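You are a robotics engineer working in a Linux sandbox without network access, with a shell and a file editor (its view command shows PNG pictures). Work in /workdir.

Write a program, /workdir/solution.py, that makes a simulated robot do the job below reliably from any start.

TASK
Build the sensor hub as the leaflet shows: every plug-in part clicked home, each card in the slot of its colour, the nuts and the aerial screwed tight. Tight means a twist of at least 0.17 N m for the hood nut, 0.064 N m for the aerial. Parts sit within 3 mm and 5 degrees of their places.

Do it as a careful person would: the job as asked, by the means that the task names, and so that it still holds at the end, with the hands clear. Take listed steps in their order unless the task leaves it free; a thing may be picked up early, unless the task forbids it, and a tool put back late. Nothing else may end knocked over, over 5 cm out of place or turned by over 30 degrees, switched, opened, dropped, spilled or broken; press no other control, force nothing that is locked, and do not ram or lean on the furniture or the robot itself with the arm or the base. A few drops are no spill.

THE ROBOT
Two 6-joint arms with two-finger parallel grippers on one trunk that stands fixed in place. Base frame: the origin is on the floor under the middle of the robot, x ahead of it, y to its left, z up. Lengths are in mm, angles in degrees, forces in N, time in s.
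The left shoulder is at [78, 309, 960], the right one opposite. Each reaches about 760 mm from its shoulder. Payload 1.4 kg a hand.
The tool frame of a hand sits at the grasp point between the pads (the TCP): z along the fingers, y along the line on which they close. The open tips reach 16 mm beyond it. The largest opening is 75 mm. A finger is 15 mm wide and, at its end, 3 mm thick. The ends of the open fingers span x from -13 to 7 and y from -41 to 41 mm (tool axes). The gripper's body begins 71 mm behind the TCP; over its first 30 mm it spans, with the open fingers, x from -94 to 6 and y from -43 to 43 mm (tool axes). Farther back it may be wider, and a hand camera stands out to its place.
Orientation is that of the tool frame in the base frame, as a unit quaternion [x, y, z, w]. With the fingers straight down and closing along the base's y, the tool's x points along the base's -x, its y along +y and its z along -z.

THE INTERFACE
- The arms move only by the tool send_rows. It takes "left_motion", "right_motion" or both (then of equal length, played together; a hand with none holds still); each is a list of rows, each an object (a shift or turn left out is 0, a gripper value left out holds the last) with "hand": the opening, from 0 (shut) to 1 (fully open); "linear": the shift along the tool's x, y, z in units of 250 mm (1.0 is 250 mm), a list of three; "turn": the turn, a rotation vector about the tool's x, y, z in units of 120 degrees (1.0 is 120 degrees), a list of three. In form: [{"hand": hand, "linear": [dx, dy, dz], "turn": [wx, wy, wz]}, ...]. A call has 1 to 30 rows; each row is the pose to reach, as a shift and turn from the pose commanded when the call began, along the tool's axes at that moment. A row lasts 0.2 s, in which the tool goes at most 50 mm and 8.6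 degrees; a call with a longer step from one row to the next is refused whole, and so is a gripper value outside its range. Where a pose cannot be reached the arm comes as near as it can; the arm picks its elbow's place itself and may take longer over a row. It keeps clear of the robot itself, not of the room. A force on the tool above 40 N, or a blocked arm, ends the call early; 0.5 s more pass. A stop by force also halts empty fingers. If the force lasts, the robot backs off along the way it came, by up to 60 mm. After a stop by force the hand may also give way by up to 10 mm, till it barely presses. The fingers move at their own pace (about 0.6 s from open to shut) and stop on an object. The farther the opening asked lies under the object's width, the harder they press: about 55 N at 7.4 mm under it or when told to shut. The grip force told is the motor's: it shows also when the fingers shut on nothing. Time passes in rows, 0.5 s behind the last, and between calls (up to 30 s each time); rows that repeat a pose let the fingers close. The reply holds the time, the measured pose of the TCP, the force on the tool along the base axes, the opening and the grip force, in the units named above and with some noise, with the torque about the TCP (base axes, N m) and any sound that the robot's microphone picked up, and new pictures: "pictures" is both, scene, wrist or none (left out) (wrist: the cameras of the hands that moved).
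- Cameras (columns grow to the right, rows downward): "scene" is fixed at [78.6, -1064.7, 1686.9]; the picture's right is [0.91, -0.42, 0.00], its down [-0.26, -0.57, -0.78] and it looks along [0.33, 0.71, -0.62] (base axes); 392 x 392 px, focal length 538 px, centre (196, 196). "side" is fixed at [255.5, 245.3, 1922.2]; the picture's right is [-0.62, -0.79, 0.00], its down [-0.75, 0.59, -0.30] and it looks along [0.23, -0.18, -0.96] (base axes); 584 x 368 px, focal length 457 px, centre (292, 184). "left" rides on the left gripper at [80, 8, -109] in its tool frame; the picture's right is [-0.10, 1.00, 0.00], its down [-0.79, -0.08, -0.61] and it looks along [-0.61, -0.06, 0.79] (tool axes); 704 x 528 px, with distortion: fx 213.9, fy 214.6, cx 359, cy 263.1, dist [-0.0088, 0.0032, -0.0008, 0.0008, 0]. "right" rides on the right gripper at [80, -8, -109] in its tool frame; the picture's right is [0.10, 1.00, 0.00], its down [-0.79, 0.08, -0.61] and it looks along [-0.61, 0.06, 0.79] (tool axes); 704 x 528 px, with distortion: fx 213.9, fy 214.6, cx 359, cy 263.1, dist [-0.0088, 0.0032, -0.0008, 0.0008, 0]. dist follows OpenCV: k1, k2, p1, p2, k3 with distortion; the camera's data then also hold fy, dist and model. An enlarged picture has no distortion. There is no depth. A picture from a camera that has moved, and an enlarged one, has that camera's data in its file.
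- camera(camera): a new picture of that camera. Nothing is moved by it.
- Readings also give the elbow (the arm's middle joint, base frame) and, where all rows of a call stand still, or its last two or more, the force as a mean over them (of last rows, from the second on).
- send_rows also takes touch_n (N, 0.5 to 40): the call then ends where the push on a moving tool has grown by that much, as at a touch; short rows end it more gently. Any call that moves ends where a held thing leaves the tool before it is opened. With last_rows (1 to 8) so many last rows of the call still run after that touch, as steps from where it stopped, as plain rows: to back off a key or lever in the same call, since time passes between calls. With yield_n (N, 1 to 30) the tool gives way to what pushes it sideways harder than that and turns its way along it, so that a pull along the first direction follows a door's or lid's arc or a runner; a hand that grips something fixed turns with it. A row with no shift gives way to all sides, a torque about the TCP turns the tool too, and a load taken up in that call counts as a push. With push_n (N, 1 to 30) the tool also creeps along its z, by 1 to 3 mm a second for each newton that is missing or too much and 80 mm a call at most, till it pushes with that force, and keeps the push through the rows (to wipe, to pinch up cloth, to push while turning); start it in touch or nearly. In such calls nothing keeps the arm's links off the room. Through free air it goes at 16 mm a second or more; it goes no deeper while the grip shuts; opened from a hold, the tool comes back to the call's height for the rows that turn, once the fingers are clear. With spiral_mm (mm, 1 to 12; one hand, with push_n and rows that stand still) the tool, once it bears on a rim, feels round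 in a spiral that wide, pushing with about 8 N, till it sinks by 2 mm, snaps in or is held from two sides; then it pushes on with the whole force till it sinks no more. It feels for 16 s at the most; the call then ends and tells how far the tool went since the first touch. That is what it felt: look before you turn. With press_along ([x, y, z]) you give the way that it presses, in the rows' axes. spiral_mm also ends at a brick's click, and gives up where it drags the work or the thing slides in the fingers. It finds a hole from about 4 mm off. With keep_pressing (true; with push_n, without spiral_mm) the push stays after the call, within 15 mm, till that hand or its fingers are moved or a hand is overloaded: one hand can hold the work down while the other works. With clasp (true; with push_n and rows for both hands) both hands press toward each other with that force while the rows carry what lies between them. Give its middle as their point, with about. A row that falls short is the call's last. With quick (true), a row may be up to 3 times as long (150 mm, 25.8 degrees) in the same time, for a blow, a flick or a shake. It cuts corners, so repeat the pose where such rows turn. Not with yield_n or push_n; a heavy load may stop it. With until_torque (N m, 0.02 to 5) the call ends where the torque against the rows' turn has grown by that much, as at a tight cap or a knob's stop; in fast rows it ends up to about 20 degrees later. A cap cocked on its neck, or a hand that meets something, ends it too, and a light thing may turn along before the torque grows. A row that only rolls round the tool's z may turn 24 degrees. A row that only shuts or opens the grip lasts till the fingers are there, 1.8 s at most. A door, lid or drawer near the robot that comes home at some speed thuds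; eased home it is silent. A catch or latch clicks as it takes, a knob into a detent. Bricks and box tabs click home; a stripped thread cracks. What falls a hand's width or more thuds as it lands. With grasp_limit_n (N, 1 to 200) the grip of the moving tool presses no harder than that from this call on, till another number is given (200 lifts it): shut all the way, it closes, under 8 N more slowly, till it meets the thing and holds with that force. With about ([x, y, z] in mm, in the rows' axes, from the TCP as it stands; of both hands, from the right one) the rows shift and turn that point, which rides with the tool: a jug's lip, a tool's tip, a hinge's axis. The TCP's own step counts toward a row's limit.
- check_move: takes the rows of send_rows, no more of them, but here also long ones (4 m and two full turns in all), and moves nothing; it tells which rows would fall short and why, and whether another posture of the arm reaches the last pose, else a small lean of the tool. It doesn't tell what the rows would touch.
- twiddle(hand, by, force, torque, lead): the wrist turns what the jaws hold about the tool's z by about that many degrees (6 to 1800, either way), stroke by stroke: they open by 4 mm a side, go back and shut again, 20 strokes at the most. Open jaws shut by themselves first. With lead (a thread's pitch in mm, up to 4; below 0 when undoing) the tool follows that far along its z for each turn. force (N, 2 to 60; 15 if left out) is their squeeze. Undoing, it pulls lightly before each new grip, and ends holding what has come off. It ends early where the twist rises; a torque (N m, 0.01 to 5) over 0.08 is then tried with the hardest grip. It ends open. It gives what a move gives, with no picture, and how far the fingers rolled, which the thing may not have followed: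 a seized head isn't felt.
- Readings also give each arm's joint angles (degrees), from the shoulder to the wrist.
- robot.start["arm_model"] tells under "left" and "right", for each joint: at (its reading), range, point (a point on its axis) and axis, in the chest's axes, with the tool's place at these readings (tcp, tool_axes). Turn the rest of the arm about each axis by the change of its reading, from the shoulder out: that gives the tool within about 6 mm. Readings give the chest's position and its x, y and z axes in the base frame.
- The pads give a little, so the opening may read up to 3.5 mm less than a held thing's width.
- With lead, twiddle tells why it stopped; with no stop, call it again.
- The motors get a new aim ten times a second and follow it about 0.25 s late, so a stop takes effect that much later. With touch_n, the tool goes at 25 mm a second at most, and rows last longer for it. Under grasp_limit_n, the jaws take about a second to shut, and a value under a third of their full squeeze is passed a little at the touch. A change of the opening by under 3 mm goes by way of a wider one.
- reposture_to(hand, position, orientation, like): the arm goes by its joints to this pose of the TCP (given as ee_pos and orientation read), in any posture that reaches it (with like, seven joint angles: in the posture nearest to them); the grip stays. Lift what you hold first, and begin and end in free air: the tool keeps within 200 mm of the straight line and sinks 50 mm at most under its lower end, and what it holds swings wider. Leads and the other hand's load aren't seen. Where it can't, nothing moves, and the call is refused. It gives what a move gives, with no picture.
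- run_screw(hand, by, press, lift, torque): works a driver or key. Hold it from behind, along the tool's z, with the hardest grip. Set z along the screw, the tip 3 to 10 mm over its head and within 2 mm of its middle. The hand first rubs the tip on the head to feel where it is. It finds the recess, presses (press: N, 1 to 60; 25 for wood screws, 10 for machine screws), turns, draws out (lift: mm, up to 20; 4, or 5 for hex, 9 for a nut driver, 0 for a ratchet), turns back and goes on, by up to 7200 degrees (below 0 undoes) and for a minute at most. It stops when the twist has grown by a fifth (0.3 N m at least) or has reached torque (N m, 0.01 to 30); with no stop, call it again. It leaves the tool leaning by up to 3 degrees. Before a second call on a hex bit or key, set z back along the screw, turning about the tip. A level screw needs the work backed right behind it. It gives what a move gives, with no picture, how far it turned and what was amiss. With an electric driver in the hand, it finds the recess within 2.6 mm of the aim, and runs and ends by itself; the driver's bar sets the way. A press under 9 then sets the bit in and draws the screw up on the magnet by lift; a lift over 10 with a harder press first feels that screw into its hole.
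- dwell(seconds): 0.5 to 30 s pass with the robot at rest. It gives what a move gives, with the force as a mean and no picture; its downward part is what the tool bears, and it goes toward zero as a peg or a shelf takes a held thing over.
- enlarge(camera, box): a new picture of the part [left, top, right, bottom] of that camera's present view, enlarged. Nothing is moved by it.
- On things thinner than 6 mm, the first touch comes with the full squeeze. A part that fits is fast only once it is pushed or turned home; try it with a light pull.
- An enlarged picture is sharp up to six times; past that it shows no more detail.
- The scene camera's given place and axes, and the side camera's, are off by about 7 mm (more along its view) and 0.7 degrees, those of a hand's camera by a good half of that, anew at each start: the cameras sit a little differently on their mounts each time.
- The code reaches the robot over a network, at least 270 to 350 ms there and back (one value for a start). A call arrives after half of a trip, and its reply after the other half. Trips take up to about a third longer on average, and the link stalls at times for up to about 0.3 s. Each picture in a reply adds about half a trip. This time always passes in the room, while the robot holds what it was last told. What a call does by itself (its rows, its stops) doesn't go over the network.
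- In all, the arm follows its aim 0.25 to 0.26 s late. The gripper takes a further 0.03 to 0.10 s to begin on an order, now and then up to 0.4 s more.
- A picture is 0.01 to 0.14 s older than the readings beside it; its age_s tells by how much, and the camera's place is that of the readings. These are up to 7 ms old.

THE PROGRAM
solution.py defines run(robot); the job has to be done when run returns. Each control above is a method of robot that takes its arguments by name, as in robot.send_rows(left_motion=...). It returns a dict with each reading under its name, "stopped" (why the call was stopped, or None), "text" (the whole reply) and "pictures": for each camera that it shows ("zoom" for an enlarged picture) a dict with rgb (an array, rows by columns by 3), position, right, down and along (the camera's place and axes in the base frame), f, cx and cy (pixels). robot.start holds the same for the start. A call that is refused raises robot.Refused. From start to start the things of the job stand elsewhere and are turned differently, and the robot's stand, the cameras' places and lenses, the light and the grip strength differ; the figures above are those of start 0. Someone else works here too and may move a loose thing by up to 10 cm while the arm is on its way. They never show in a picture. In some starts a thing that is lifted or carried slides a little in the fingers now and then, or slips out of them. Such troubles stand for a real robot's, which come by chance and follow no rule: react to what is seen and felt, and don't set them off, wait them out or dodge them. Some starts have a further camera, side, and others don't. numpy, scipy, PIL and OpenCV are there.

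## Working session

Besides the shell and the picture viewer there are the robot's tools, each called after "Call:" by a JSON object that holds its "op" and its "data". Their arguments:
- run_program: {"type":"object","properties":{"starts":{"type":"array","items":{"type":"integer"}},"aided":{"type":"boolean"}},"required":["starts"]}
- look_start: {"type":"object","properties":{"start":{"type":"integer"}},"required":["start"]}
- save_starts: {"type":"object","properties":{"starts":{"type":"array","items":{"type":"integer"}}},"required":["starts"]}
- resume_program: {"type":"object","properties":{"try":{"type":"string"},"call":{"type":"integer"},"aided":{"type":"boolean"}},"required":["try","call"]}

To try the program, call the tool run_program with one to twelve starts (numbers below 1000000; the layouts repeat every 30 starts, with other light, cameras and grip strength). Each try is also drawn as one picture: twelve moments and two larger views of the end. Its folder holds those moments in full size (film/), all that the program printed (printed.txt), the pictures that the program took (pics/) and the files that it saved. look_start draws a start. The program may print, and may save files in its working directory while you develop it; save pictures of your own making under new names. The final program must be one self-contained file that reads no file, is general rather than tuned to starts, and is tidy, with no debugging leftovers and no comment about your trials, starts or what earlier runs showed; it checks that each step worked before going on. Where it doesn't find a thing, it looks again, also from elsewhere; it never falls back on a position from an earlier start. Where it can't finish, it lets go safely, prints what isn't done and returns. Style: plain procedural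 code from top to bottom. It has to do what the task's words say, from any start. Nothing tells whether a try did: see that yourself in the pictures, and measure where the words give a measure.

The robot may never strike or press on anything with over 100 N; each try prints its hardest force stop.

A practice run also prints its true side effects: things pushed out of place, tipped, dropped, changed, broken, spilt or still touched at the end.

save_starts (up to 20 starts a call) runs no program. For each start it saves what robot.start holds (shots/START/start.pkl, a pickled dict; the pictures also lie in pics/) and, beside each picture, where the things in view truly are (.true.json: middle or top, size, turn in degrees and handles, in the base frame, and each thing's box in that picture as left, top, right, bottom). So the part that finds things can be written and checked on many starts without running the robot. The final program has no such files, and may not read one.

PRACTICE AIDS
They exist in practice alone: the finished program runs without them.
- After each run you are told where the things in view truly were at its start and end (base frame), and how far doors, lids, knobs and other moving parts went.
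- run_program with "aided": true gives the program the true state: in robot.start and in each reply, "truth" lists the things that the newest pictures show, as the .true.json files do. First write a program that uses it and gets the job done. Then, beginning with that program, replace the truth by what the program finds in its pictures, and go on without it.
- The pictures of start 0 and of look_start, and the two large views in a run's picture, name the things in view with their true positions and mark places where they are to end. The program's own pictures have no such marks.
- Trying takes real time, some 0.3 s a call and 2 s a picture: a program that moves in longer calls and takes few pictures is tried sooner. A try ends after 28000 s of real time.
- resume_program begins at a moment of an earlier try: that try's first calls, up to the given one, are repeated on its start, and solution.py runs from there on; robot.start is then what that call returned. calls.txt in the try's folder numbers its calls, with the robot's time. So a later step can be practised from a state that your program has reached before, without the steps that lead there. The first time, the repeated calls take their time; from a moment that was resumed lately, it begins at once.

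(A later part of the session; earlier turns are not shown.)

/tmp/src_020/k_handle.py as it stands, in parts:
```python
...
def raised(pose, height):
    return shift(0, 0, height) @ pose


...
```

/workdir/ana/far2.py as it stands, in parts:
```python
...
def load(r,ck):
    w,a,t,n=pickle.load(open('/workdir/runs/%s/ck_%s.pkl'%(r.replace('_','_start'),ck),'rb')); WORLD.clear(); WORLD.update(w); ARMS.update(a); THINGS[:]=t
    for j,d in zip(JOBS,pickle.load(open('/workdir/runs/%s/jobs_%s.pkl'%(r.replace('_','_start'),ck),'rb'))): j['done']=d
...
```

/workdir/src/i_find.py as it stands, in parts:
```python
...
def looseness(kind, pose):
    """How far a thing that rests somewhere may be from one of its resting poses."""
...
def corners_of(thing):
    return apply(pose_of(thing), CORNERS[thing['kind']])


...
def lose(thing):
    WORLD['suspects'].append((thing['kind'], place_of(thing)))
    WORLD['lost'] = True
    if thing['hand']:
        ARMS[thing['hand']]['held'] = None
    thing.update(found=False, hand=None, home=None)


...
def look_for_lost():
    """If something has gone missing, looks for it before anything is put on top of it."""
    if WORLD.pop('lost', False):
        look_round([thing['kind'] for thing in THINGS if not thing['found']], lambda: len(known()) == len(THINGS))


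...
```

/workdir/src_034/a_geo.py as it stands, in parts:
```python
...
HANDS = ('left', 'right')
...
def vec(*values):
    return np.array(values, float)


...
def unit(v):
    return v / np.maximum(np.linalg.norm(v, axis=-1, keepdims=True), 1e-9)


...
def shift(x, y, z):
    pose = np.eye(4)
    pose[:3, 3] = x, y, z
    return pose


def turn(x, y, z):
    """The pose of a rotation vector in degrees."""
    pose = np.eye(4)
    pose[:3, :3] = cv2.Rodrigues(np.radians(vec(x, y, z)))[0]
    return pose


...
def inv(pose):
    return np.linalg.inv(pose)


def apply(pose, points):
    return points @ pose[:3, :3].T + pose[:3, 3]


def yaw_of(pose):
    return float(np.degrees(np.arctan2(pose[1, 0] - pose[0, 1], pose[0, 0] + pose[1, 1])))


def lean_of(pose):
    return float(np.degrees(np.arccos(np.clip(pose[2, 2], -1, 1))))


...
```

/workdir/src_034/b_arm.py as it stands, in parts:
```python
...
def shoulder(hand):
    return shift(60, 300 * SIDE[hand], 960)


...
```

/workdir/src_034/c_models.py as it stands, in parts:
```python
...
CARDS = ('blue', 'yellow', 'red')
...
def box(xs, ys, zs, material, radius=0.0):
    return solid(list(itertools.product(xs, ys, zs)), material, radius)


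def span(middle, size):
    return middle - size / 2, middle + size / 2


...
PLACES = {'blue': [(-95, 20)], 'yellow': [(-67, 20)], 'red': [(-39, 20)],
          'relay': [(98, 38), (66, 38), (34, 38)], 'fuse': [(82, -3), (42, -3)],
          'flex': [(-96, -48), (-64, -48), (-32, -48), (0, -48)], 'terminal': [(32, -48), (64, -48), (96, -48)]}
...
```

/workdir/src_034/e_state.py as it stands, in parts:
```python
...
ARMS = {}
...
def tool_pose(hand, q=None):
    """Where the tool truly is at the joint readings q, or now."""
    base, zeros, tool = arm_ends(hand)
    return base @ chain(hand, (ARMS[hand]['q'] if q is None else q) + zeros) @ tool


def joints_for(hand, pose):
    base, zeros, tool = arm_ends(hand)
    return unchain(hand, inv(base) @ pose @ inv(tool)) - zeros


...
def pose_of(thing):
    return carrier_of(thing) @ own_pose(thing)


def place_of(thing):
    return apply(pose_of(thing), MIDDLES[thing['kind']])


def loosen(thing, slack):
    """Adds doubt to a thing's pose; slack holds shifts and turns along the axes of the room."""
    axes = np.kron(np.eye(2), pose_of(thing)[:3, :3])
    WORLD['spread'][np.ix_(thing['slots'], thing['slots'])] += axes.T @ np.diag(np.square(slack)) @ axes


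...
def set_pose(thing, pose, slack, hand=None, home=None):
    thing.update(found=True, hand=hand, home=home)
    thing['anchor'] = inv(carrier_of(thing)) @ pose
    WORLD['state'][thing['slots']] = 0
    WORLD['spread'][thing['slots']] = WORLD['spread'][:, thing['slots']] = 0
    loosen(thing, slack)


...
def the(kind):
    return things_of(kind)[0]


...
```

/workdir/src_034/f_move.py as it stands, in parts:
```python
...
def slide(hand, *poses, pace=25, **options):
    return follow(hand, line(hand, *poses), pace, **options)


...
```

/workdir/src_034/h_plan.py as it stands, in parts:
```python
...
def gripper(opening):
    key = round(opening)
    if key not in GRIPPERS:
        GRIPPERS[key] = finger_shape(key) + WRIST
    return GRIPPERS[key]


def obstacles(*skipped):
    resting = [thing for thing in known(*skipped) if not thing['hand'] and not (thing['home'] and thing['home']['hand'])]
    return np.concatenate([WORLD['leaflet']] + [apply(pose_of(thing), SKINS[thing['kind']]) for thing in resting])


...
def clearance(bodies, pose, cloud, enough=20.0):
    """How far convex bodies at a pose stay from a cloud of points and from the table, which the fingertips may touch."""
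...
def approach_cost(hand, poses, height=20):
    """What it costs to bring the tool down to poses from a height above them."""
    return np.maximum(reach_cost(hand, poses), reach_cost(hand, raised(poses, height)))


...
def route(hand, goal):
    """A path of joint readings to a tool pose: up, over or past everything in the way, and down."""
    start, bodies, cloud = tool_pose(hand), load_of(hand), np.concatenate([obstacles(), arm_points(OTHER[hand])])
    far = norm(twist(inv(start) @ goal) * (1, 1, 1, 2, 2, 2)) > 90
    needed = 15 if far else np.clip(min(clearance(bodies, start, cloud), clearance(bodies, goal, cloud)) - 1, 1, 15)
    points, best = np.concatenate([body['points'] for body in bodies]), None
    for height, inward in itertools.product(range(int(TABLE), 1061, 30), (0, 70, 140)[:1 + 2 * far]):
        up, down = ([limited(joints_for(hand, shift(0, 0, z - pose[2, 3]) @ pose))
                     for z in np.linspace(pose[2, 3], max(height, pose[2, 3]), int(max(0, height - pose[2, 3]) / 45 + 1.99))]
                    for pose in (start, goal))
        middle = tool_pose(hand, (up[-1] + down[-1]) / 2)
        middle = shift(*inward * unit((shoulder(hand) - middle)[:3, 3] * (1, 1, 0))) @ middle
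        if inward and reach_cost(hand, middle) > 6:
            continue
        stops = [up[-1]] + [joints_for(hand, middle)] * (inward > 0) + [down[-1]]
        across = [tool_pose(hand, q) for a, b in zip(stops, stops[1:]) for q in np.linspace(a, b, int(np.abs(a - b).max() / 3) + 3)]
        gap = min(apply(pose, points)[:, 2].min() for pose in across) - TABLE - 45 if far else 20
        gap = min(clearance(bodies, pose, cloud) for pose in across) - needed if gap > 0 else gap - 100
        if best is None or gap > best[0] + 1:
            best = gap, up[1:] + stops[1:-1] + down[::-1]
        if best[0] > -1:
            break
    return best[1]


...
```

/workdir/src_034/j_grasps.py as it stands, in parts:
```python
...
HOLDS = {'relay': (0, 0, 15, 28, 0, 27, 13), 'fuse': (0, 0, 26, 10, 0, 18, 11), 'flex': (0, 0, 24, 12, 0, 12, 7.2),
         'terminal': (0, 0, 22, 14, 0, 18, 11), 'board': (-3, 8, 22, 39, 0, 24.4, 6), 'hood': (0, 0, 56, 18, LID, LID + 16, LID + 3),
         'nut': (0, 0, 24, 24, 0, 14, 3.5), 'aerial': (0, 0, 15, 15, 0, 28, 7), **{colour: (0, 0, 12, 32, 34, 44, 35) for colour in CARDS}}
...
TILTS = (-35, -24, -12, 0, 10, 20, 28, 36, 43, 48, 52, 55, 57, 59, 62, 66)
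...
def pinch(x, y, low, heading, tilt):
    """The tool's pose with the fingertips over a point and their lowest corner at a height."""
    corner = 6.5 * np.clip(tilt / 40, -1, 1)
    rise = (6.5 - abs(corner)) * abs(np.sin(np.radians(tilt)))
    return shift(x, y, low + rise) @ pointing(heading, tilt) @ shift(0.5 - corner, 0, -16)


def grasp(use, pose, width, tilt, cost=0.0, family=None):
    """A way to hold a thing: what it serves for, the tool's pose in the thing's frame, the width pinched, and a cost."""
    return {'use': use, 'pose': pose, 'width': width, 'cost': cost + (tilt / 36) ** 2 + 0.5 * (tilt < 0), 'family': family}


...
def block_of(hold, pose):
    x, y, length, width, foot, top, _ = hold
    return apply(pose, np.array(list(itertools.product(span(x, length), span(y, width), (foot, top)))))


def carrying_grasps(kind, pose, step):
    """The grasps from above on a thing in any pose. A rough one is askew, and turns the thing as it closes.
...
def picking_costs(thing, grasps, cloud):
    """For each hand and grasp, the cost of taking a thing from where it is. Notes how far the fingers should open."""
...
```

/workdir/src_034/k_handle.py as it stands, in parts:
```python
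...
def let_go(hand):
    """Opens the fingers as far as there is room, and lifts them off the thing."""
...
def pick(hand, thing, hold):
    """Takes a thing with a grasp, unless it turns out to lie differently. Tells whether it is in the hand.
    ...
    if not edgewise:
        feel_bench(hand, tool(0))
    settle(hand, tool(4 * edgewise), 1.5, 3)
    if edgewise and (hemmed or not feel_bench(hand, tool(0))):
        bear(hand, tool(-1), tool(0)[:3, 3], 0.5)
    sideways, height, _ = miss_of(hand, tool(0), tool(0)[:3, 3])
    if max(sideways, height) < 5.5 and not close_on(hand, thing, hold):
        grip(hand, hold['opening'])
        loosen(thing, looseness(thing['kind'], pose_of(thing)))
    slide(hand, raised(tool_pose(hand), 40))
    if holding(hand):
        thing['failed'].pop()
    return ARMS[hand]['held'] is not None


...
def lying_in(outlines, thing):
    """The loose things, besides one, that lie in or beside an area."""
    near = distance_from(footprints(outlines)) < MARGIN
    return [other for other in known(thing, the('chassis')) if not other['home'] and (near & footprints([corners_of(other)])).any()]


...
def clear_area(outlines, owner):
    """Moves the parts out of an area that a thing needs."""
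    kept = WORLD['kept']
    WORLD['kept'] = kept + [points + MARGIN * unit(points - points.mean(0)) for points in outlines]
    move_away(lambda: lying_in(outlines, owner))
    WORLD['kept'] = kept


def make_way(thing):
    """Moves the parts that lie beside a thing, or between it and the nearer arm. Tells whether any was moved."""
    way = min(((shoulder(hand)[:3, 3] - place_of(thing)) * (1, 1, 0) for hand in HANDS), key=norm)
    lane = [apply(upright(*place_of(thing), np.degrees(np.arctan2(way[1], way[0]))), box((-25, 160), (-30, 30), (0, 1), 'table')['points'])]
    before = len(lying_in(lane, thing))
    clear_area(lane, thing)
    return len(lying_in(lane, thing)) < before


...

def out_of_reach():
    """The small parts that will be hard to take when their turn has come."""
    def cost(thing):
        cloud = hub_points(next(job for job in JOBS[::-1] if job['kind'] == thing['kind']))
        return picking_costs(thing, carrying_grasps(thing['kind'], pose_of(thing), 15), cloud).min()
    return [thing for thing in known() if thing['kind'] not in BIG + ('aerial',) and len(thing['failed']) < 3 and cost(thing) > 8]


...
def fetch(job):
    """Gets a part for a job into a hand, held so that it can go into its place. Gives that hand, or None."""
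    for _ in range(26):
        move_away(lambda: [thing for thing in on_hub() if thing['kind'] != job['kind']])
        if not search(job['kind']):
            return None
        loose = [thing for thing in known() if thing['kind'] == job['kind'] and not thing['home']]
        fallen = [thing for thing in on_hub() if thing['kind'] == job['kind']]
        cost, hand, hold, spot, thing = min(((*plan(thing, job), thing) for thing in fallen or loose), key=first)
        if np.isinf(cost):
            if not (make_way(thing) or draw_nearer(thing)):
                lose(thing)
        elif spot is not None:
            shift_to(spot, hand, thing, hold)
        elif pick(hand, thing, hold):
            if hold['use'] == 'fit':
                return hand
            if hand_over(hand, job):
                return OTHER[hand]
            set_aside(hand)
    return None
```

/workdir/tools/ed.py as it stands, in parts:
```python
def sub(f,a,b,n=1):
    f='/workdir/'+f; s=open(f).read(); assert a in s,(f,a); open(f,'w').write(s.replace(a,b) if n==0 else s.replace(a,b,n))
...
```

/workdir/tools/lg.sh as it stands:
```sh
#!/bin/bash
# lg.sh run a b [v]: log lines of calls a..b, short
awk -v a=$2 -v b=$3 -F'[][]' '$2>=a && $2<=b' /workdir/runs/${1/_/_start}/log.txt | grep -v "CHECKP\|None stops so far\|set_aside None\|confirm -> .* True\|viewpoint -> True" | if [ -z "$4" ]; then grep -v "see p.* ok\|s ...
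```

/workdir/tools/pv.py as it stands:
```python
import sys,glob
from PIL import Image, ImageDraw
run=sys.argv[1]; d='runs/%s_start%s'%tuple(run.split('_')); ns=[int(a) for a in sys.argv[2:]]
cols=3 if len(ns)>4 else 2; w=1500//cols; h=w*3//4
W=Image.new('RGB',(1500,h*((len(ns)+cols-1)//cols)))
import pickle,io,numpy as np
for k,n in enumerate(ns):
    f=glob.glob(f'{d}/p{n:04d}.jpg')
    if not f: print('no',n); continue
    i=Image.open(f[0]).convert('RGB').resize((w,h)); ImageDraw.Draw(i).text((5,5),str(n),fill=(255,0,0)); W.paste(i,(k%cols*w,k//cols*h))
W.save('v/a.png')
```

```bash
cd /workdir && sed -n 60,128p src/c_models.py; grep -h "pick .* board rough" runs/0[23][0-9]_start*/log.txt | cut -c1-150 | tail -20
```

```text
    sections = [(16, -7, 0, 2), (-10, -30.4, 0.8, 6.5), (-30, -47.8, 2, 14.8), (-50, -75, 4.1, 23.3), (-62, -94, 4.6, 24)]
    shape = [box((-96, 8), (-62, 62), (-100, -60), 'finger')]
    for side in (-1, 1):
        rings = [[(x, side * (width / 2 + y), z) for x in (back, 6) for y in (inner, outer)]
                 for z, back, inner, outer in sections]
        shape += [solid(a + b, 'finger') for a, b in zip(rings, rings[1:])]
    return shape


def card_shape(colour):
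    return [box((-0.7, 0.7), (-28, 28), (5, 34), colour), box((-0.7, 0.7), (-28, 6.7), (0, 5), colour),
            box((-0.7, 0.7), (9.3, 28), (0, 5), colour), box((-6, 6), (-16, 16), (34, 44), colour, 1),
            box((0.7, 1.7), (-11, -1), (14.5, 24.5), 'black'), box((0.7, 1.7), (5, 15), (16.5, 21.5), 'black'),
            rod(0, -10, (44, 44.1), 5.5, 'white')]


# Where the plug-in parts go on the board, and the sockets' length, width, height, material and key.
PLACES = {'blue': [(-95, 20)], 'yellow': [(-67, 20)], 'red': [(-39, 20)],
          'relay': [(98, 38), (66, 38), (34, 38)], 'fuse': [(82, -3), (42, -3)],
          'flex': [(-96, -48), (-64, -48), (-32, -48), (0, -48)], 'terminal': [(32, -48), (64, -48), (96, -48)]}
SOCKETS = {'relay': (19.6, 32.6, 7, 'black', 3.8), 'fuse': (30.6, 14.6, 6, 'black', None),
           'flex': (28.6, 16.6, 4.2, 'cream', 5), 'terminal': (26.6, 18.6, 6, 'green', 5)}
PLATE = 16.7
LID = 65
PINS = [(-109, 58), (109, -12)]
STANDOFFS = [(x, y) for x in (-109, 0, 109) for y in (-58, 58)] + PINS[1:]
POSTS = [(-125, 24), (125, 24)]


def board_shape():
    shape = [box((-115, 115), (-65, 65), (-1.6, 0), 'pcb'), box((-14, 8), (-11.5, 27.5), (0, 24.4), 'black', 1),
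             box(span(-3, 18.5), span(8, 7.5), (24.4, 24.45), 'white')]
    shape += [rod(x, y, (0, 0.05), 7.7, 'gold') for x, y in PINS]
    shape += [box(span(x, 7.8), span(-31, 4.4), (0, 1), 'black') for x in range(-100, 100, 32)]
    for colour in CARDS:
        x, y = PLACES[colour][0]
        shape += [box(span(x, 18.6), span(y, 69.3), (0, 0.05), colour), box(span(x, 6.7), span(y, 40.4), (0, 7.4), 'black')]
        shape += [box(span(x, 7.9), span(y + side * 28.2, 7.3), (0, 20), 'white') for side in (-1, 1)]
    return shape + [body for kind in SOCKETS for x, y in PLACES[kind] for body in socket(x, y, *SOCKETS[kind])]


def chassis_shape():
    return ([box((-145, 145), (-75, 75), (0, PLATE - 1), 'table'), box((-145, 145), (-75, 75), (PLATE - 1, PLATE), 'metal', 0.5)]
            + [rod(x, y, (PLATE, PLATE + 9), 8.5, 'gold', 6, phase=0.5) for x, y in STANDOFFS]
            + [rod(x, y, (PLATE + 9, PLATE + 14.5), 3.7, 'post', 8) for x, y in PINS]
            + [rod(x, y, (PLATE, PLATE + 63.2), 11.4, 'post', 6, phase=0.5) for x, y in POSTS]
            + [rod(x, y, (PLATE + 63.2, PLATE + 76.4), 6, 'post', 8) for x, y in POSTS]
            + [rod(x, y, (PLATE + 76.4, PLATE + 79), 6, 'post', 8, top=3.5) for x, y in POSTS])


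def hood_shape():
    return [box((-138, 138), (-46.8, 46.8), (11.5, LID), 'hood', 0.5), box((-137, 137), (44, 46.85), (0, LID - 3), 'hood', 0.5),
            *[box(span(x, 3), (-46.9, 46.9), (0, LID - 3), 'hood', 0.5) for x in (-136.55, 136.55)],
            box(span(0, 54), span(0, 16.6), (LID, LID + 15.5), 'black', 1.5), box(span(-70, 67), span(-30, 14.3), (LID, LID + 0.05), 'white'),
            rod(75, 0, (LID, LID + 3), 12, 'gold', 6, phase=0.5), rod(75, 0, (LID + 3, LID + 10), 5, 'gold', 8),
            *[rod(x, 0, (LID, LID + 0.05), 5.2, 'black') for x, _ in POSTS]]


SHAPES = {
    'chassis': chassis_shape(), 'board': board_shape(), 'hood': hood_shape(),
    **{colour: card_shape(colour) for colour in CARDS},
    'relay': [box((-7.5, 7.5), (-14, 14), (4.2, 27), 'orange', 1), box(span(0, 14.3), span(0, 27.3), (0, 4.2), 'black'),
              box(span(3.8, 3.3), (-16, -14), (1, 4.4), 'orange'), box(span(0, 6.8), span(-10.8, 3.4), (27, 27.1), 'white')],
    'fuse': [box((-13, 13), (-5, 5), (0, 18), 'purple', 1)] + [box(span(x, 6.1), (-5.1, 5.1), (0, 5), 'white') for x in (-8, 8)],
    'flex': [box((-12, 12), (-6.1, 6.1), (0, 12), 'cream', 1), box(span(5.1, 2.9), (-8.3, -6), (1, 3.4), 'cream'),
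             box(span(-5.5, 9.7), (-0.2, 0.2), (12, 31.2), 'brown'), box(span(-5.5, 9.7), span(0, 3.8), (31.2, 38), 'black', 0.5)]
    + [box(span(x, 1.8), (-6.2, 6.2), (0, 5.1), 'table', 0.4) for x in (-11.2, 11.2)],
    'terminal': [box((-11, 11), (-7, 7), (0, 18), 'green', 1), box(span(5, 3), (-9, -7), (1, 5), 'green')]
    + [box(span(x, 4), (-7.1, -7), (8.8, 13.3), 'black') for x in (-7.1, 0, 7.1)]
[139] t357 pick left board rough w44 open60 tilt51 at [735.5 434.2 744.8] yaw -29.3 lean 3.4 q[-11.  80.  35.  13.  94.   2.]
[173] t354 pick left board rough w46 open62 tilt60 at [713.6 510.7 753. ] yaw 62.1 lean 5.7 q[-15.  69.  59.  -7. 105.   6.]
[179] t367 pick left board rough w39 open55 tilt60 at [754.2 468.4 751.6] yaw 71.5 lean 4.3 q[-14.  77.  45.  -1.  88.  -4.]
[187] t383 pick left board rough w44 open60 tilt60 at [756.3 466.6 750.6] yaw 71.5 lean 4.4 q[-11.  79.  39.   3. 104.   6.]
[192] t391 pick left board rough w32 open48 tilt60 at [762.9 466.7 751.1] yaw 81.3 lean 4.8 q[-15.  81.  36.   4.  83.  -7.]
[220] t451 pick left board rough w44 open60 tilt56 at [738.1 432.5 746. ] yaw -29.0 lean 3.0 q[-10.  73.  51.  -1.  95.   2.]
[165] t306 pick left board rough w39 open55 tilt59 at [712.6 511.5 753.3] yaw 61.9 lean 5.6 q[-22.  71.  57.  -4.  73. -14.]
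[150] t287 pick left board rough w44 open60 tilt57 at [738.6 430.3 749.8] yaw -29.1 lean 3.1 q[-10.  73.  53.  -4.  95.   2.]
[183] t375 pick left board rough w45 open61 tilt62 at [781.5 321.5 753. ] yaw 37.6 lean 6.9 q[-4. 77. 45. -6. 80. -3.]
[193] t392 pick left board rough w47 open63 tilt62 at [781.  322.1 753.2] yaw 37.6 lean 7.0 q[-1. 77. 46. -7. 96.  5.]
[198] t401 pick left board rough w47 open63 tilt62 at [781.1 320.2 754. ] yaw 40.5 lean 7.4 q[ 0. 77. 45. -6. 99.  7.]
[289] t571 pick left board rough w39 open55 tilt59 at [717.  509.6 753.7] yaw 61.9 lean 5.4 q[-22.  72.  55.  -3.  74. -13.]
[151] t247 pick left board rough w45 open61 tilt57 at [737.3 434.5 749.9] yaw -29.0 lean 3.8 q[-11.  73.  54.  -4.  95.   2.]
[182] t318 pick left board rough w45 open61 tilt62 at [781.6 320.3 751.1] yaw 37.5 lean 7.1 q[-4. 77. 46. -7. 80. -3.]
[191] t335 pick left board rough w47 open63 tilt62 at [781.2 320.5 751.2] yaw 37.5 lean 7.1 q[-1. 76. 47. -8. 96.  5.]
```

```bash
cd /workdir && export OMP_NUM_THREADS=1 OPENBLAS_NUM_THREADS=1; W=170 tools/lg.sh 034_448 181 196 v; W=150 tools/lg.sh 030_28 183 212; python3 tools/pv.py 034_448 183 185 192 194
```

```text
[182] see p182 l yellow ok sh 0.92 chi 0 srch 6 d [0.2 -0.9 -0.7 -0.4 -0.9 -0.5] sd [1.9 0.4 1.3 0.7 0.7 0.7] 0.0s
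[182] t318 pick left board rough w45 open61 tilt62 at [781.6 320.3 751.1] y37.5 l7.1 q[-4 77 46 -7 80 -3]
[184] see p184 l board ok sh 0.80 chi 0 srch 6 d [0.4 0.8 0.1 0.1 -0 0.1] sd [0.4 0.7 0.4 0.2 0.2 0.2] 0.1s
[185] t326 settle -> [2.9 -2 0.4] F[-3 -1 0]
[186] see p186 l board ok sh 0.63 chi 1 srch 13 d [-0.3 -0.1 0.4 -0.1 0 0.1] sd [0.4 0.7 0.2 0.2 0.2 0.2] 0.1s
[186] t326 feel_bench False dz 0.0 chi -1.0
[188] t330 settle -> [1.4 0.4 0.6] F[-1 -0 1]
[189] t331 close_on -> False width 0.0 of 45.0
[191] t335 pick -> False width 60.4
[191] t335 pick left board rough w47 open63 tilt62 at [781.2 320.5 751.2] y37.5 l7.1 q[-1 76 47 -8 96 5]
[193] t337 lose board [782 319 763]
[193] t337 confirm -> board False
[194] see p194 l board ok sh 0.63 chi 1 srch 6 d [-0.5 -10.4 -1.8 0.1 -0 0 ] sd [0.2 1.1 0.3 0.2 0.2 0.2] 0.1s
[194] recog p194 board 5 YES [810 321 763] 95 6 1.0s
[194] t337 pick -> False width 63.2
[194] t337 make_way board [808.9 321 751.7] y94.9 l6.5
[194] t337 make_way -> False
[194] t337 draw_nearer board [808.9 321 751.7] y94.9 l6.5
[194] t337 draw_nearer -> False ['[808.9 321 751.7] y94.9 l6.5']
[194] t337 lose board [810 321 763]
[196] recog p196 board 0 no 0.0s
[183] t375 pick left board rough w45 open61 tilt62 at [781.5 321.5 753 ] y37.6 l6.9 q[-4 77 45 -6 80 -3]
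[186] t383 settle -> [1.1 -2.3 0.3] F[-6 -1 1]
[187] t383 feel_bench False dz 0.0 chi -1.0
[190] t388 settle -> [2.2 3.1 0.8] F[-4 -0 3]
[191] t389 close_on -> False width 0.1 of 45.0
[193] t392 pick -> False width 60.3
[193] t392 pick left board rough w47 open63 tilt62 at [781 322.1 753.2] y37.6 l7.0 q[-1 77 46 -7 96 5]
[195] t396 lose board [782 321 764]
[195] t396 confirm -> board False
[196] t396 pick -> False width 63.4
[198] recog p198 board 3 YES [782 319 765] 41 7 1.8s
[198] t401 pick left board rough w47 open63 tilt62 at [781.1 320.2 754 ] y40.5 l7.4 q[0 77 45 -6 99 7]
[201] t411 settle -> [2.2 -4.5 0.6] F[-3 -0 1]
[202] t411 feel_bench False dz 0.0 chi -1.0
[204] t415 settle -> [0.6 -1.8 0.6] F[5 -0 -2]
[206] t418 pick -> True width 45.1
[206] t418 put_down left [522 444 749.9] y-4.5 l7.4
[208] t424 settle -> [3.5 -0.8 1 ] F[-2 0 -0]
[209] t426 bear -> [1.9 2.4 0.5] F[0 -1 3]
[211] t429 lose board [520 442 761]
no 183
no 185
no 192
```

```bash
cd /workdir && export OMP_NUM_THREADS=1 OPENBLAS_NUM_THREADS=1; python3 tools/pv.py 034_448 184 186 193 194; cat > ana/brd1.py <<'EOF'
exec(open('/workdir/ana/far2.py').read().split("if __name__")[0])
for r in ('034_448','030_28'):
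    load(r,'placed'); B=the('board'); P=pose_of(B); print(P[:3,3],yaw_of(P),P[:3,2].round(3)*100); print(block_of(HOLDS['board'],P).T)
    g=carrying_grasps('board',P,15); T=P@np.array([e['pose'] for e in g]); q=joints_for('left',T); rc=approach_cost('left',T); pc=picking_costs(B,g,obstacles())
    for i in np.argsort(rc+np.minimum(pc[0],100))[:26]:
        tip=apply(T[i],vec(0,0,16))
        print('  ',g[i]['use'],g[i]['family'],round(g[i]['width']),'head',round(np.degrees(np.arctan2(T[i][1,2],T[i][0,2]))-yaw_of(P)),q[i].round(),round(rc[i],1),round(pc[0,i],1),'gap',round(clearance(gripper(min(75,g[i]['width']+7)),T[i],obstacles()),1),apply(inv(P),tip))
EOF
python3 ana/brd1.py; sed -n 1,50p src/b_arm.py
```

```text
[781.9 320.3 751.9] 37.48690884753549 [ 8.  -9.6 99.2]
[[777.7 779.6 754.2 756.1 795.1 797.1 771.6 773.6]
 [302.7 300.3 333.4 331.  316.1 313.7 346.8 344.4]
 [750.5 774.7 755.4 779.6 750.4 774.6 755.3 779.5]]
   rough 62 45 head -45 [-4. 77. 46. -7. 80. -3.] 0.9 8.4 gap 4.9 [-1.1  7.3 25.3]
   rough 62 47 head -30 [-1. 76. 47. -8. 96.  6.] 0.6 9.3 gap 0.9 [-0.6  7.9 25.2]
   rough 66 40 head -60 [ -8.  80.  41.  -7.  62. -11.] 2.1 10.5 gap 1.6 [-1.8  7.2 25.5]
   rough 59 47 head -30 [-1. 79. 40. -1. 96.  6.] 2.5 11.9 gap 0.2 [-0.3  7.  19. ]
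   rough 59 45 head -45 [-4. 80. 38.  0. 80. -4.] 3.5 11.3 gap 2.7 [-0.8  6.4 19.1]
   rough 62 46 head -15 [  3.  80.  38.  -1. 112.  15.] 3.4 11.4 gap 1.6 [-0.3  8.6 25.1]
   rough 66 47 head -30 [ -0.  75.  54. -18.  96.   5.] 0.1 inf gap -2.8 [-0.9  8.1 25.4]
   rough 66 45 head -45 [ -4.  75.  53. -17.  79.  -3.] 0.2 inf gap -0.9 [-1.3  7.6 25.4]
   rough 66 46 head -15 [  3.  78.  47. -11. 113.  13.] 0.7 inf gap -1.2 [-0.7  8.7 25.3]
   rough 57 47 head -30 [-1. 82. 33.  5. 95.  6.] 6.6 inf gap -1.1 [-0.2  6.2 13.7]
   rough 43 46 head -15 [  1.  88.  13.  36. 105.  20.] inf inf gap 4.0 [ 1.2  6.6 12.7]
   rough 48 46 head -15 [  1.  89.  13.  30. 107.  19.] inf inf gap 4.0 [ 0.9  6.8 13. ]
   rough 52 46 head -15 [  2.  90.  13.  24. 109.  18.] inf inf gap 3.5 [ 0.6  6.9 13.3]
   rough 55 46 head -15 [  2.  91.  13.  20. 110.  17.] inf inf gap 1.0 [ 0.3  7.  13.5]
   rough 57 46 head -15 [  2.  92.  13.  18. 110.  16.] inf inf gap -0.5 [ 0.2  7.  13.6]
   rough 59 46 head -15 [  3.  85.  27.   8. 111.  16.] inf inf gap 0.8 [-0.   7.7 18.9]
   rough -35 46 head -195 [ -5.  91.  13. 107.  80.  16.] inf inf gap 2.6 [-7.9  9.  12.3]
   rough -24 46 head -195 [-5. 89. 13. 98. 82. 18.] inf inf gap 3.8 [-6.9  8.6 11.1]
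   rough -12 46 head -195 [-4. 87. 13. 88. 86. 20.] inf inf gap 3.4 [-5.3  8.   9.8]
   rough 0 46 head -18 [-3. 86. 13. 78. 90. 22.] inf inf gap 3.5 [-3.5  7.3  8.5]
   rough 10 46 head -15 [-2. 85. 13. 69. 93. 22.] inf inf gap 3.7 [-1.9  7.1  9.5]
   rough 20 46 head -15 [-1. 85. 13. 60. 97. 22.] inf inf gap 3.9 [-0.5  6.8 10.6]
   rough 28 46 head -15 [ -1.  86.  13.  52. 100.  22.] inf inf gap 4.0 [ 0.5  6.7 11.4]
   rough 36 46 head -15 [  0.  87.  13.  44. 103.  21.] inf inf gap 4.0 [ 1.2  6.6 12.1]
   rough 43 47 head -30 [-1. 88. 13. 33. 94.  7.] inf inf gap 3.4 [ 0.8  5.6 12.8]
   rough 48 47 head -30 [-1. 89. 13. 27. 95.  7.] inf inf gap 3.4 [ 0.5  5.8 13.2]
[781.9 321.3 753. ] 37.54269105440402 [ 7.7 -9.3 99.3]
[[777.8 779.6 754.2 756.1 795.2 797.1 771.6 773.5]
 [303.8 301.5 334.5 332.2 317.2 314.9 347.9 345.6]
 [751.7 775.9 756.4 780.6 751.6 775.8 756.3 780.5]]
   rough 62 45 head -45 [-4. 77. 45. -6. 80. -3.] 1.0 8.4 gap 4.9 [-1.1  7.3 25.2]
   rough 62 47 head -30 [-0. 76. 47. -7. 96.  6.] 0.7 9.3 gap 1.0 [-0.6  7.9 25.1]
   rough 66 45 head -45 [ -4.  75.  53. -16.  79.  -2.] 0.2 10.3 gap 0.1 [-1.3  7.6 25.3]
   rough 66 40 head -60 [ -8.  81.  41.  -7.  63. -11.] 2.2 10.1 gap 2.6 [-1.8  7.2 25.4]
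   rough 59 47 head -30 [-0. 79. 40. -0. 96.  6.] 2.7 12.0 gap 0.3 [-0.3  7.  19. ]
   rough 59 45 head -45 [-4. 80. 37.  1. 80. -3.] 3.8 11.6 gap 2.7 [-0.8  6.3 19.1]
   rough 62 46 head -15 [  3.  81.  37.   0. 112.  15.] 3.8 11.8 gap 1.6 [-0.3  8.5 25. ]
   rough 66 47 head -30 [ -0.  75.  54. -17.  96.   5.] 0.1 inf gap -2.6 [-0.9  8.1 25.3]
   rough 66 46 head -15 [  3.  78.  46. -10. 113.  14.] 0.8 inf gap -1.2 [-0.7  8.6 25.2]
   rough 57 47 head -30 [-1. 83. 33.  6. 96.  6.] 7.2 inf gap -1.1 [-0.2  6.2 13.6]
   rough 43 46 head -15 [  1.  88.  13.  36. 105.  20.] inf inf gap 4.0 [ 1.2  6.6 12.6]
   rough 48 46 head -15 [  2.  89.  13.  30. 107.  19.] inf inf gap 4.0 [ 0.9  6.7 12.9]
   rough 52 46 head -15 [  2.  90.  13.  25. 109.  18.] inf inf gap 3.6 [ 0.6  6.9 13.2]
   rough 55 46 head -15 [  2.  91.  13.  21. 110.  17.] inf inf gap 1.1 [ 0.3  6.9 13.4]
   rough 57 46 head -15 [  2.  92.  13.  18. 110.  17.] inf inf gap -0.4 [ 0.2  7.  13.5]
   rough 59 46 head -15 [  3.  86.  26.  10. 111.  16.] inf inf gap 0.9 [-0.   7.7 19. ]
   rough -35 46 head -195 [ -5.  91.  13. 107.  80.  16.] inf inf gap 2.6 [-7.9  9.  12.2]
   rough -24 46 head -195 [-4. 89. 13. 98. 83. 19.] inf inf gap 3.8 [-6.9  8.6 11.1]
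   rough -12 46 head -195 [-4. 87. 13. 89. 86. 20.] inf inf gap 3.4 [-5.3  8.   9.7]
   rough 0 46 head -8 [-3. 86. 13. 79. 90. 22.] inf inf gap 3.5 [-3.5  7.4  8.4]
   rough 10 46 head -15 [-2. 85. 13. 70. 93. 22.] inf inf gap 3.7 [-1.9  7.1  9.4]
   rough 20 46 head -15 [-1. 85. 13. 61. 97. 22.] inf inf gap 3.9 [-0.5  6.8 10.5]
   rough 28 46 head -15 [ -0.  86.  13.  53. 100.  22.] inf inf gap 4.0 [ 0.5  6.7 11.3]
   rough 36 46 head -15 [  0.  86.  13.  44. 103.  21.] inf inf gap 4.0 [ 1.2  6.6 12. ]
   rough 43 47 head -30 [-1. 88. 13. 34. 94.  7.] inf inf gap 3.4 [ 0.8  5.6 12.7]
   rough 48 47 head -30 [-1. 89. 13. 27. 95.  7.] inf inf gap 3.4 [ 0.5  5.8 13.1]


# ---------------------------------------------------------------- kinematics

LOWEST = vec(-148, -88, 30, -88, 2, -118)
HIGHEST = vec(173, 118, 175, 88, 178, 118)
STIFFNESS = vec(80, 80, 80, 20, 10, 10)


def shoulder(hand):
    return shift(60, 300 * SIDE[hand], 960)


def chain(hand, q):
    """The tool's pose seen from the shoulder."""
    s = SIDE[hand]
    return (turn(0, 0, -s * q[0]) @ shift(20, 0, 0) @ turn(0, q[1], 0) @ shift(0, 0, 264)
            @ turn(0, q[2] - 90, 0) @ shift(245, 0, 60) @ turn(0, q[3], 0) @ shift(74, 0, 0)
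            @ turn(0, 0, s * (q[4] - 90)) @ turn(-s * q[5], 0, 0) @ turn(0, 90, 0) @ shift(44, 0, 166.3))


def unchain(hand, pose):
    """The joint angles for tool poses seen from the shoulder. Out of reach, the elbow comes out straight."""
    x, y, z, place = (pose[..., :3, i] for i in range(4))
    wrist = place - 166.3 * z - 44 * x
    heading = np.arctan2(wrist[..., 1], wrist[..., 0])
    ahead = np.stack([np.cos(heading), np.sin(heading), 0 * heading], -1)
    aside = np.stack([-np.sin(heading), np.cos(heading), 0 * heading], -1)
    swing = np.arcsin(np.clip((z * aside).sum(-1), -1, 1))
    pitch = np.arctan2(-z[..., 2], (z * ahead).sum(-1))
    roll = np.arctan2((x * aside).sum(-1), (y * aside).sum(-1))
    out = (wrist * ahead).sum(-1) - 20 - 74 * np.cos(pitch)
    up = wrist[..., 2] + 74 * np.sin(pitch)
    upper, fore = 264, np.hypot(245, 60)
    bend = np.arccos(np.clip((out ** 2 + up ** 2 - upper ** 2 - fore ** 2) / (2 * upper * fore), -1, 1))
    lift = np.arctan2(out, up) - np.arctan2(fore * np.sin(bend), upper + fore * np.cos(bend))
    elbow, s = bend + np.arctan2(60, 245), SIDE[hand]
    return np.degrees(np.stack([-s * heading, lift, elbow, pitch - lift - elbow + np.pi / 2,
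                                s * swing + np.pi / 2, -s * roll], -1))


def leeway(q):
    return np.minimum(q - LOWEST, HIGHEST - q).min(-1)


def mount(hand):
    """The hand camera's given pose in the tool frame."""
    s = SIDE[hand]
    right, along = vec(-0.0978 * s, 0.9952, 0), vec(-0.6093, -0.0599 * s, 0.7907)
    return frame(vec(80, 8 * s, -109.1), np.stack([right, np.cross(along, right), along], 1))
```

View /workdir/v/a.png

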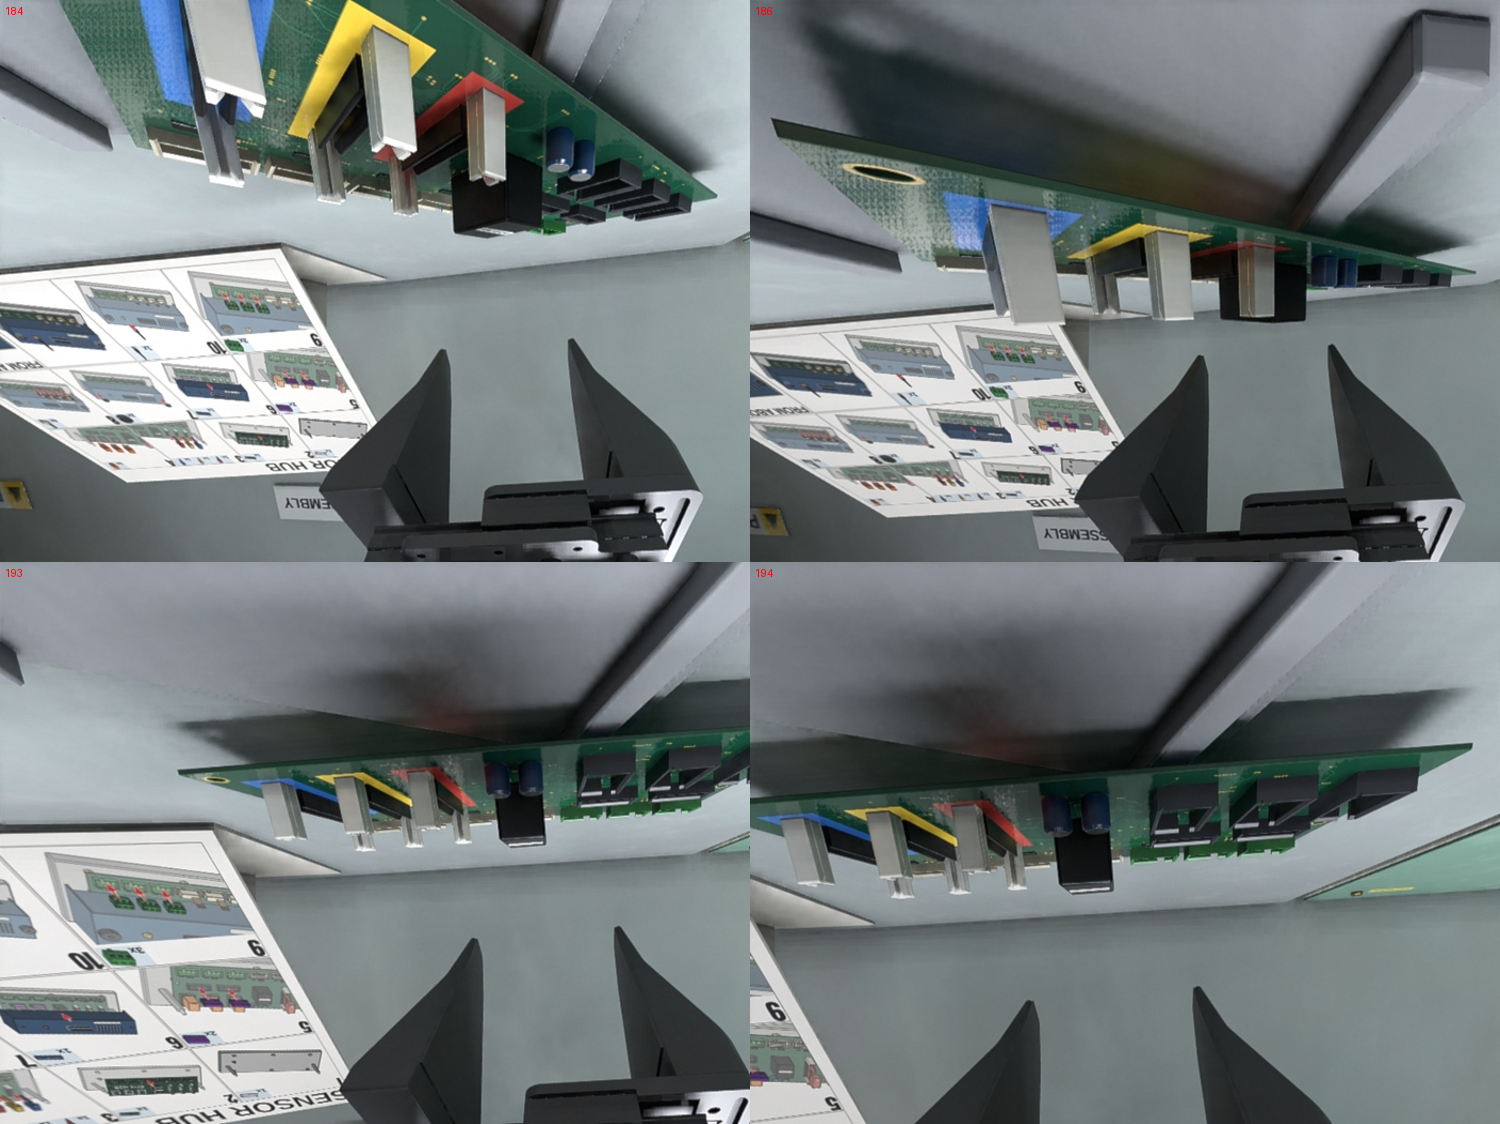

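```bash
cd /workdir && export OMP_NUM_THREADS=1 OPENBLAS_NUM_THREADS=1 && cat > /tmp/e2.py <<'EOF'
exec(open('/workdir/tools/ed.py').read())
sub('src/c_models.py',"""        shape += [box(span(x, 7.9), span(y + side * 28.2, 7.3), (0, 20), 'white') for side in (-1, 1)]
""","""    shape += [box(span(x, 7.9), span(y, 7.3), (0, 20), 'white') for x, y in GUIDES]
""")
sub('src/c_models.py',"PLATE = 16.7\n","GUIDES = [(x, y + side * 28.2) for colour in CARDS for x, y in PLACES[colour] for side in (-1, 1)]\nPLATE = 16.7\n")
sub('src/k_handle.py',"""        loosen(thing, looseness(thing['kind'], pose_of(thing)))
    slide(hand, raised(tool_pose(hand), 40))
""","""        loosen(thing, looseness(thing['kind'], pose_of(thing)))
    slide(hand, raised(tool_pose(hand), 3 if hold['use'] == 'tow' and ARMS[hand]['held'] else 40))
""")
sub('src/k_handle.py',"def out_of_reach():",'''def tow(board):
    """Pinches a card guide of a board that lies far off, and pulls the board nearer by it. Tells whether it could try."""
    hand = nearer_hand(board)
    way = 60 * unit((shoulder(hand)[:3, 3] - place_of(board)) * (1, 1, 0))
    clear_area([np.concatenate([corners_of(board), corners_of(board) + way])], board)
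    holds = [grasp('tow', pinch(x, y, 10, heading, tilt), 7.6, tilt) for x, y in GUIDES for heading in range(0, 360, 90) for tilt in TILTS[3:]]
    costs = picking_costs(board, holds, np.concatenate([obstacles(), obstacles(board) - way / 2, obstacles(board) - way]))[HANDS.index(hand)]
    if np.isinf(costs.min()):
        return False
    if board['found'] and pick(hand, board, holds[np.argmin(costs)]):
        slide(hand, shift(*way) @ tool_pose(hand), pace=6)
        let_go(hand)
        lose(board)
        look_for_lost()
    return True


def out_of_reach():''')
sub('src/k_handle.py','''def make_way(thing):''','''def nearer_hand(thing):
    return 'left' if place_of(thing)[1] > 0 else 'right'


def make_way(thing):''')
sub('src/k_handle.py',"    way = min(((shoulder(hand)[:3, 3] - place_of(thing)) * (1, 1, 0) for hand in HANDS), key=norm)\n","    way = shoulder(nearer_hand(thing))[:3, 3] - place_of(thing)\n")
sub('src/k_handle.py',"""        if np.isinf(cost):
            if not (make_way""","""        if thing is the('board') and (np.isinf(cost) or lean_of(pose_of(thing) @ hold['pose']) < 120) and tow(thing):
            continue
        if np.isinf(cost):
            if not (make_way""")
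EOF
python3 /tmp/e2.py; cat > ana/brd2.py <<'EOF'
exec(open('/workdir/ana/far2.py').read().split("if __name__")[0])
import time
def show(r,ck,P=None):
    load(r,ck); board=the('board')
    if P is not None: set_pose(board,P(pose_of(board)),np.ones(6))
    board['found']=True; board['failed']=[]
    hand = nearer_hand(board); t=time.time()
    way = 60 * unit((shoulder(hand)[:3, 3] - place_of(board)) * (1, 1, 0))
    print(r,place_of(board),yaw_of(pose_of(board)),'in the way',[(t['kind'],place_of(t)) for t in lying_in([np.concatenate([corners_of(board), corners_of(board) + way])], board)])
    holds = [grasp('tow', pinch(x, y, 10, heading, tilt), 7.6, tilt, 0,(x,y,heading,tilt)) for x, y in GUIDES for heading in range(0, 360, STEP) for tilt in TILTS[3:]]
    costs = picking_costs(board, holds, np.concatenate([obstacles(), obstacles(board) - way / 2, obstacles(board) - way]))[HANDS.index(hand)]
    for i in np.argsort(costs)[:4]: print('   ',holds[i]['family'],round(costs[i],1),holds[i].get('opening'),joints_for(hand,pose_of(board)@holds[i]['pose']))
    print(time.time()-t)
for STEP in (90,):
    show('034_448','placed'); show('034_448','j00')
    show('034_448','placed',lambda P: shift(809,321,751.7)@turn(0,0,57)@shift(*-P[:3,3])@P)
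    show('034_444','placed'); show('033_441','placed')
    show('033_441','placed',lambda P: shift(762.9,466.7,751.1)@turn(0,0,19)@shift(*-P[:3,3])@P)
EOF
python3 ana/brd2.py; grep -n "CHECKPOINT placed" runs/034_start448/log.txt
```

```text
034_448 [782.8 319.2 763.2] 37.48690884753549 in the way [('red', array([604.4, 312.7, 744.8]))]
    (-95, 48.2, 0, 52) 2.2 23.6 [  8.8  66.7  57.1  15.  128.   31.2]
    (-95, 48.2, 0, 48) 2.4 23.6 [  8.1  69.6  48.9  24.2 125.5  33. ]
    (-95, 48.2, 0, 55) 2.4 23.6 [  9.4  65.2  62.3   8.3 129.8  29.6]
    (-95, 48.2, 0, 57) 2.6 23.6 [  9.7  64.5  65.3   3.9 130.9  28.4]
0.0515437126159668
034_448 [806.4 325.3 763.6] 94.80322635772245 in the way []
    (-67, 48.2, 270, 66) 4.4 23.6 [ 5.7 76.9 45.  -3.5 99.   7.4]
    (-39, 48.2, 270, 66) 4.9 23.6 [ 3.  75.2 48.4 -5.5 96.6  5.9]
    (-95, 48.2, 270, 66) 5.9 23.6 [  8.4  79.3  39.9  -0.6 101.3   8.8]
    (-39, 48.2, 270, 62) 6.4 23.6 [ 2.9 78.7 38.2  5.2 96.3  6.3]
0.02092289924621582
034_448 [810.4 321.2 763. ] 94.48690884753549 in the way []
    (-39, 48.2, 270, 66) 3.9 23.6 [ 3.1 75.2 48.  -4.6 96.   6.5]
    (-67, 48.2, 270, 66) 4.5 23.6 [ 5.9 76.9 44.4 -2.5 98.4  7.9]
    (-95, 48.2, 270, 66) 6.2 23.6 [  8.6  79.3  39.2   0.5 100.6   9.4]
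    (-39, 48.2, 270, 62) 7.1 23.6 [ 3.  79.  37.1  6.5 95.6  6.8]
0.01948261260986328
034_444 [654.7 313.  764.4] 72.53691101521362 in the way [('red', array([501.7, 255.9, 749.3])), ('nut', array([524.9, 363.5, 747. ]))]
    (-95, 48.2, 270, 20) 0.3 23.6 [ 8.4 57.  67.1 34.7 89.6 -7.7]
    (-67, 48.2, 270, 20) 0.3 23.6 [  5.3  58.2  64.4  36.2  88.6 -10.6]
    (-39, 48.2, 270, 20) 0.3 23.6 [  2.3  59.8  60.7  38.3  87.5 -13.5]
    (-67, 48.2, 270, 28) 0.6 23.6 [  4.7  51.1  79.8  20.1  86.5 -11. ]
0.1547079086303711
033_441 [708.9 292.8 764. ] -9.672401623723038 in the way []
    (-95, -8.2, 0, 28) 0.7 23.6 [  1.3  61.6  59.9  33.8  92.2 -12.2]
    (-95, 48.2, 0, 28) 0.9 23.6 [ -4.7  64.6  53.   37.9  89.6 -17.6]
    (-95, -8.2, 0, 36) 1.3 23.6 [  0.8  54.8  75.9  16.6  90.7 -12.6]
    (-95, 48.2, 0, 36) 1.3 23.6 [ -5.4  57.   70.5  20.1  87.2 -17.7]
0.06947541236877441
033_441 [763.3 465.8 762.5] 9.327598376276962 in the way []
    (-95, -8.2, 0, 43) 1.7 23.6 [-11.8  68.7  52.2  19.7  93.9  -7.6]
    (-95, -8.2, 0, 48) 1.8 23.6 [-11.9  64.5  63.5   7.6  93.4  -7.8]
    (-95, 48.2, 0, 48) 1.9 23.6 [-17.8  65.4  60.6   9.7  89.1 -11.9]
    (-95, 48.2, 0, 43) 2.1 23.6 [-17.5  70.   48.6  22.1  90.1 -11.9]
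0.06628561019897461
155:[147] CHECKPOINT placed 147
```

```bash
cd /workdir && ls dev; cat dev/t14.py; for n in 028 029 030 031 032 033 034; do echo $n $(ls -d runs/${n}_* | wc -l) $(for d in runs/${n}_*/; do stat -c %y $d/printed.txt | cut -c12-16; done | sort | tr '\n' ' '); done; ls -d runs/*resum* runs/*from* 2>/dev/null | tail -3; ls -d runs/* | tail -60 | tr '\n' ' '; stat -c '%y %n' src_03*
```

```text
d_vision_old.py
dbg.py
e1.py
e2.py
e3.py
e4.py
e5.py
e6.py
lib0.py
params.py
t1.py
t10.py
t11.py
t12.py
t13.py
t14.py
t15.py
t16.py
t17.py
t2.py
t3.py
t4.py
t5.py
t6.py
t7.py
t8.py
t9.py
def dropping():
    global line_up
    inner, rng, todo = line_up, np.random.default_rng(start_no()), ['blue', 'red', 'relay', 'relay', 'fuse', 'hood', 'nut', 'flex', 'terminal', 'aerial']
    seen = set()
    def line_up(hand, job, tool):
        thing, k = ARMS[hand]['held'], job['kind']
        if k not in todo or id(job) in seen: return inner(hand, job, tool)
        todo.remove(k); seen.add(id(job))
        if k == 'hood':
            rests = [grounded(k, turn(a, 0, 0)) for a in (-64, 64)]
            spots, _, costs = spots_for(thing, rests); tools = raised(spots, 35) @ inv(own_pose(thing)); costs = costs + reach_cost(hand, tools)
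            if not costs.min() < np.inf: return inner(hand, job, tool)
            goal = tools[np.argmin(costs)]
        else:
            goal = shift(*rng.uniform(-25, 25, 2), 0) @ tool(110 if k in ('flex', 'terminal') else 60)
            if k in ('flex', 'terminal'): goal = shift(rng.uniform(0, 45), 0, 0) @ goal
        travel(hand, goal); log('NOTE DROP', k, place_of(thing).round())
        grip(hand, 75); slide(hand, raised(tool_pose(hand), 50)); grip(hand, 0); holding(hand)
        return []
def main(robot):
    n = start_no(); DBG['cap'] = 2750
    begin(robot); log(os.getcwd()); prepare(); checkpoint('survey')
    attempt(place_chassis); checkpoint('placed')
    if n >= 360:
        dropping()
        for i in (0, 1, 3, 4, 5, 7, 9, 10, 13, 17, 19):
            attempt(do_job, JOBS[i]); checkpoint(f'j{i:02d}')
        return print(round(now()), [j['kind'] for j in JOBS if j['done']])
    do_jobs()
028 1 03:07
029 12 04:22 04:24 04:25 04:33 04:33 04:38 04:40 04:40 04:42 04:42 04:49 04:50
030 12 06:01 06:15 06:16 06:16 06:17 06:19 06:20 06:21 06:23 06:23 06:24 06:27
031 6 06:56 06:57 06:58 07:39 07:47 07:54
032 12 09:00 09:01 09:01 09:02 09:03 09:04 09:05 09:06 09:07 09:09 09:13 09:55
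033 12 12:57 13:00 13:01 13:02 13:02 13:02 13:05 13:11 13:12 13:19 13:31 13:33
034 12 14:30 14:38 14:39 14:39 14:41 14:43 14:45 14:46 14:46 14:47 14:49 14:49
runs/029_start319 runs/029_start332 runs/029_start361 runs/029_start367 runs/029_start373 runs/029_start376 runs/030_start20 runs/030_start21 runs/030_start22 runs/030_start23 runs/030_start24 runs/030_start25 runs/030_start26 runs/030_start27 runs/030_start28 runs/030_start29 runs/030_start392 runs/030_start404 runs/031_start114 runs/031_start144 runs/031_start174 runs/031_start54 runs/031_start55 runs/031_start84 runs/032_start420 runs/032_start421 runs/032_start422 runs/032_start423 runs/032_start424 runs/032_start425 runs/032_start426 runs/032_start427 runs/032_start428 runs/032_start429 runs/032_start430 runs/032_start431 runs/033_start432 runs/033_start433 runs/033_start434 runs/033_start435 runs/033_start436 runs/033_start437 runs/033_start438 runs/033_start439 runs/033_start440 runs/033_start441 runs/033_start442 runs/033_start443 runs/034_start444 runs/034_start445 runs/034_start446 runs/034_start447 runs/034_start448 runs/034_start449 runs/034_start450 runs/034_start452 runs/034_start458 runs/034_start463 runs/034_start469 runs/034_start471 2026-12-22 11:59:22.241459926 +0000 src_030
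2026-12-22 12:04:36.128774484 +0000 src_032
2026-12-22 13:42:13.483717878 +0000 src_033
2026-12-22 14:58:06.355328163 +0000 src_034
```

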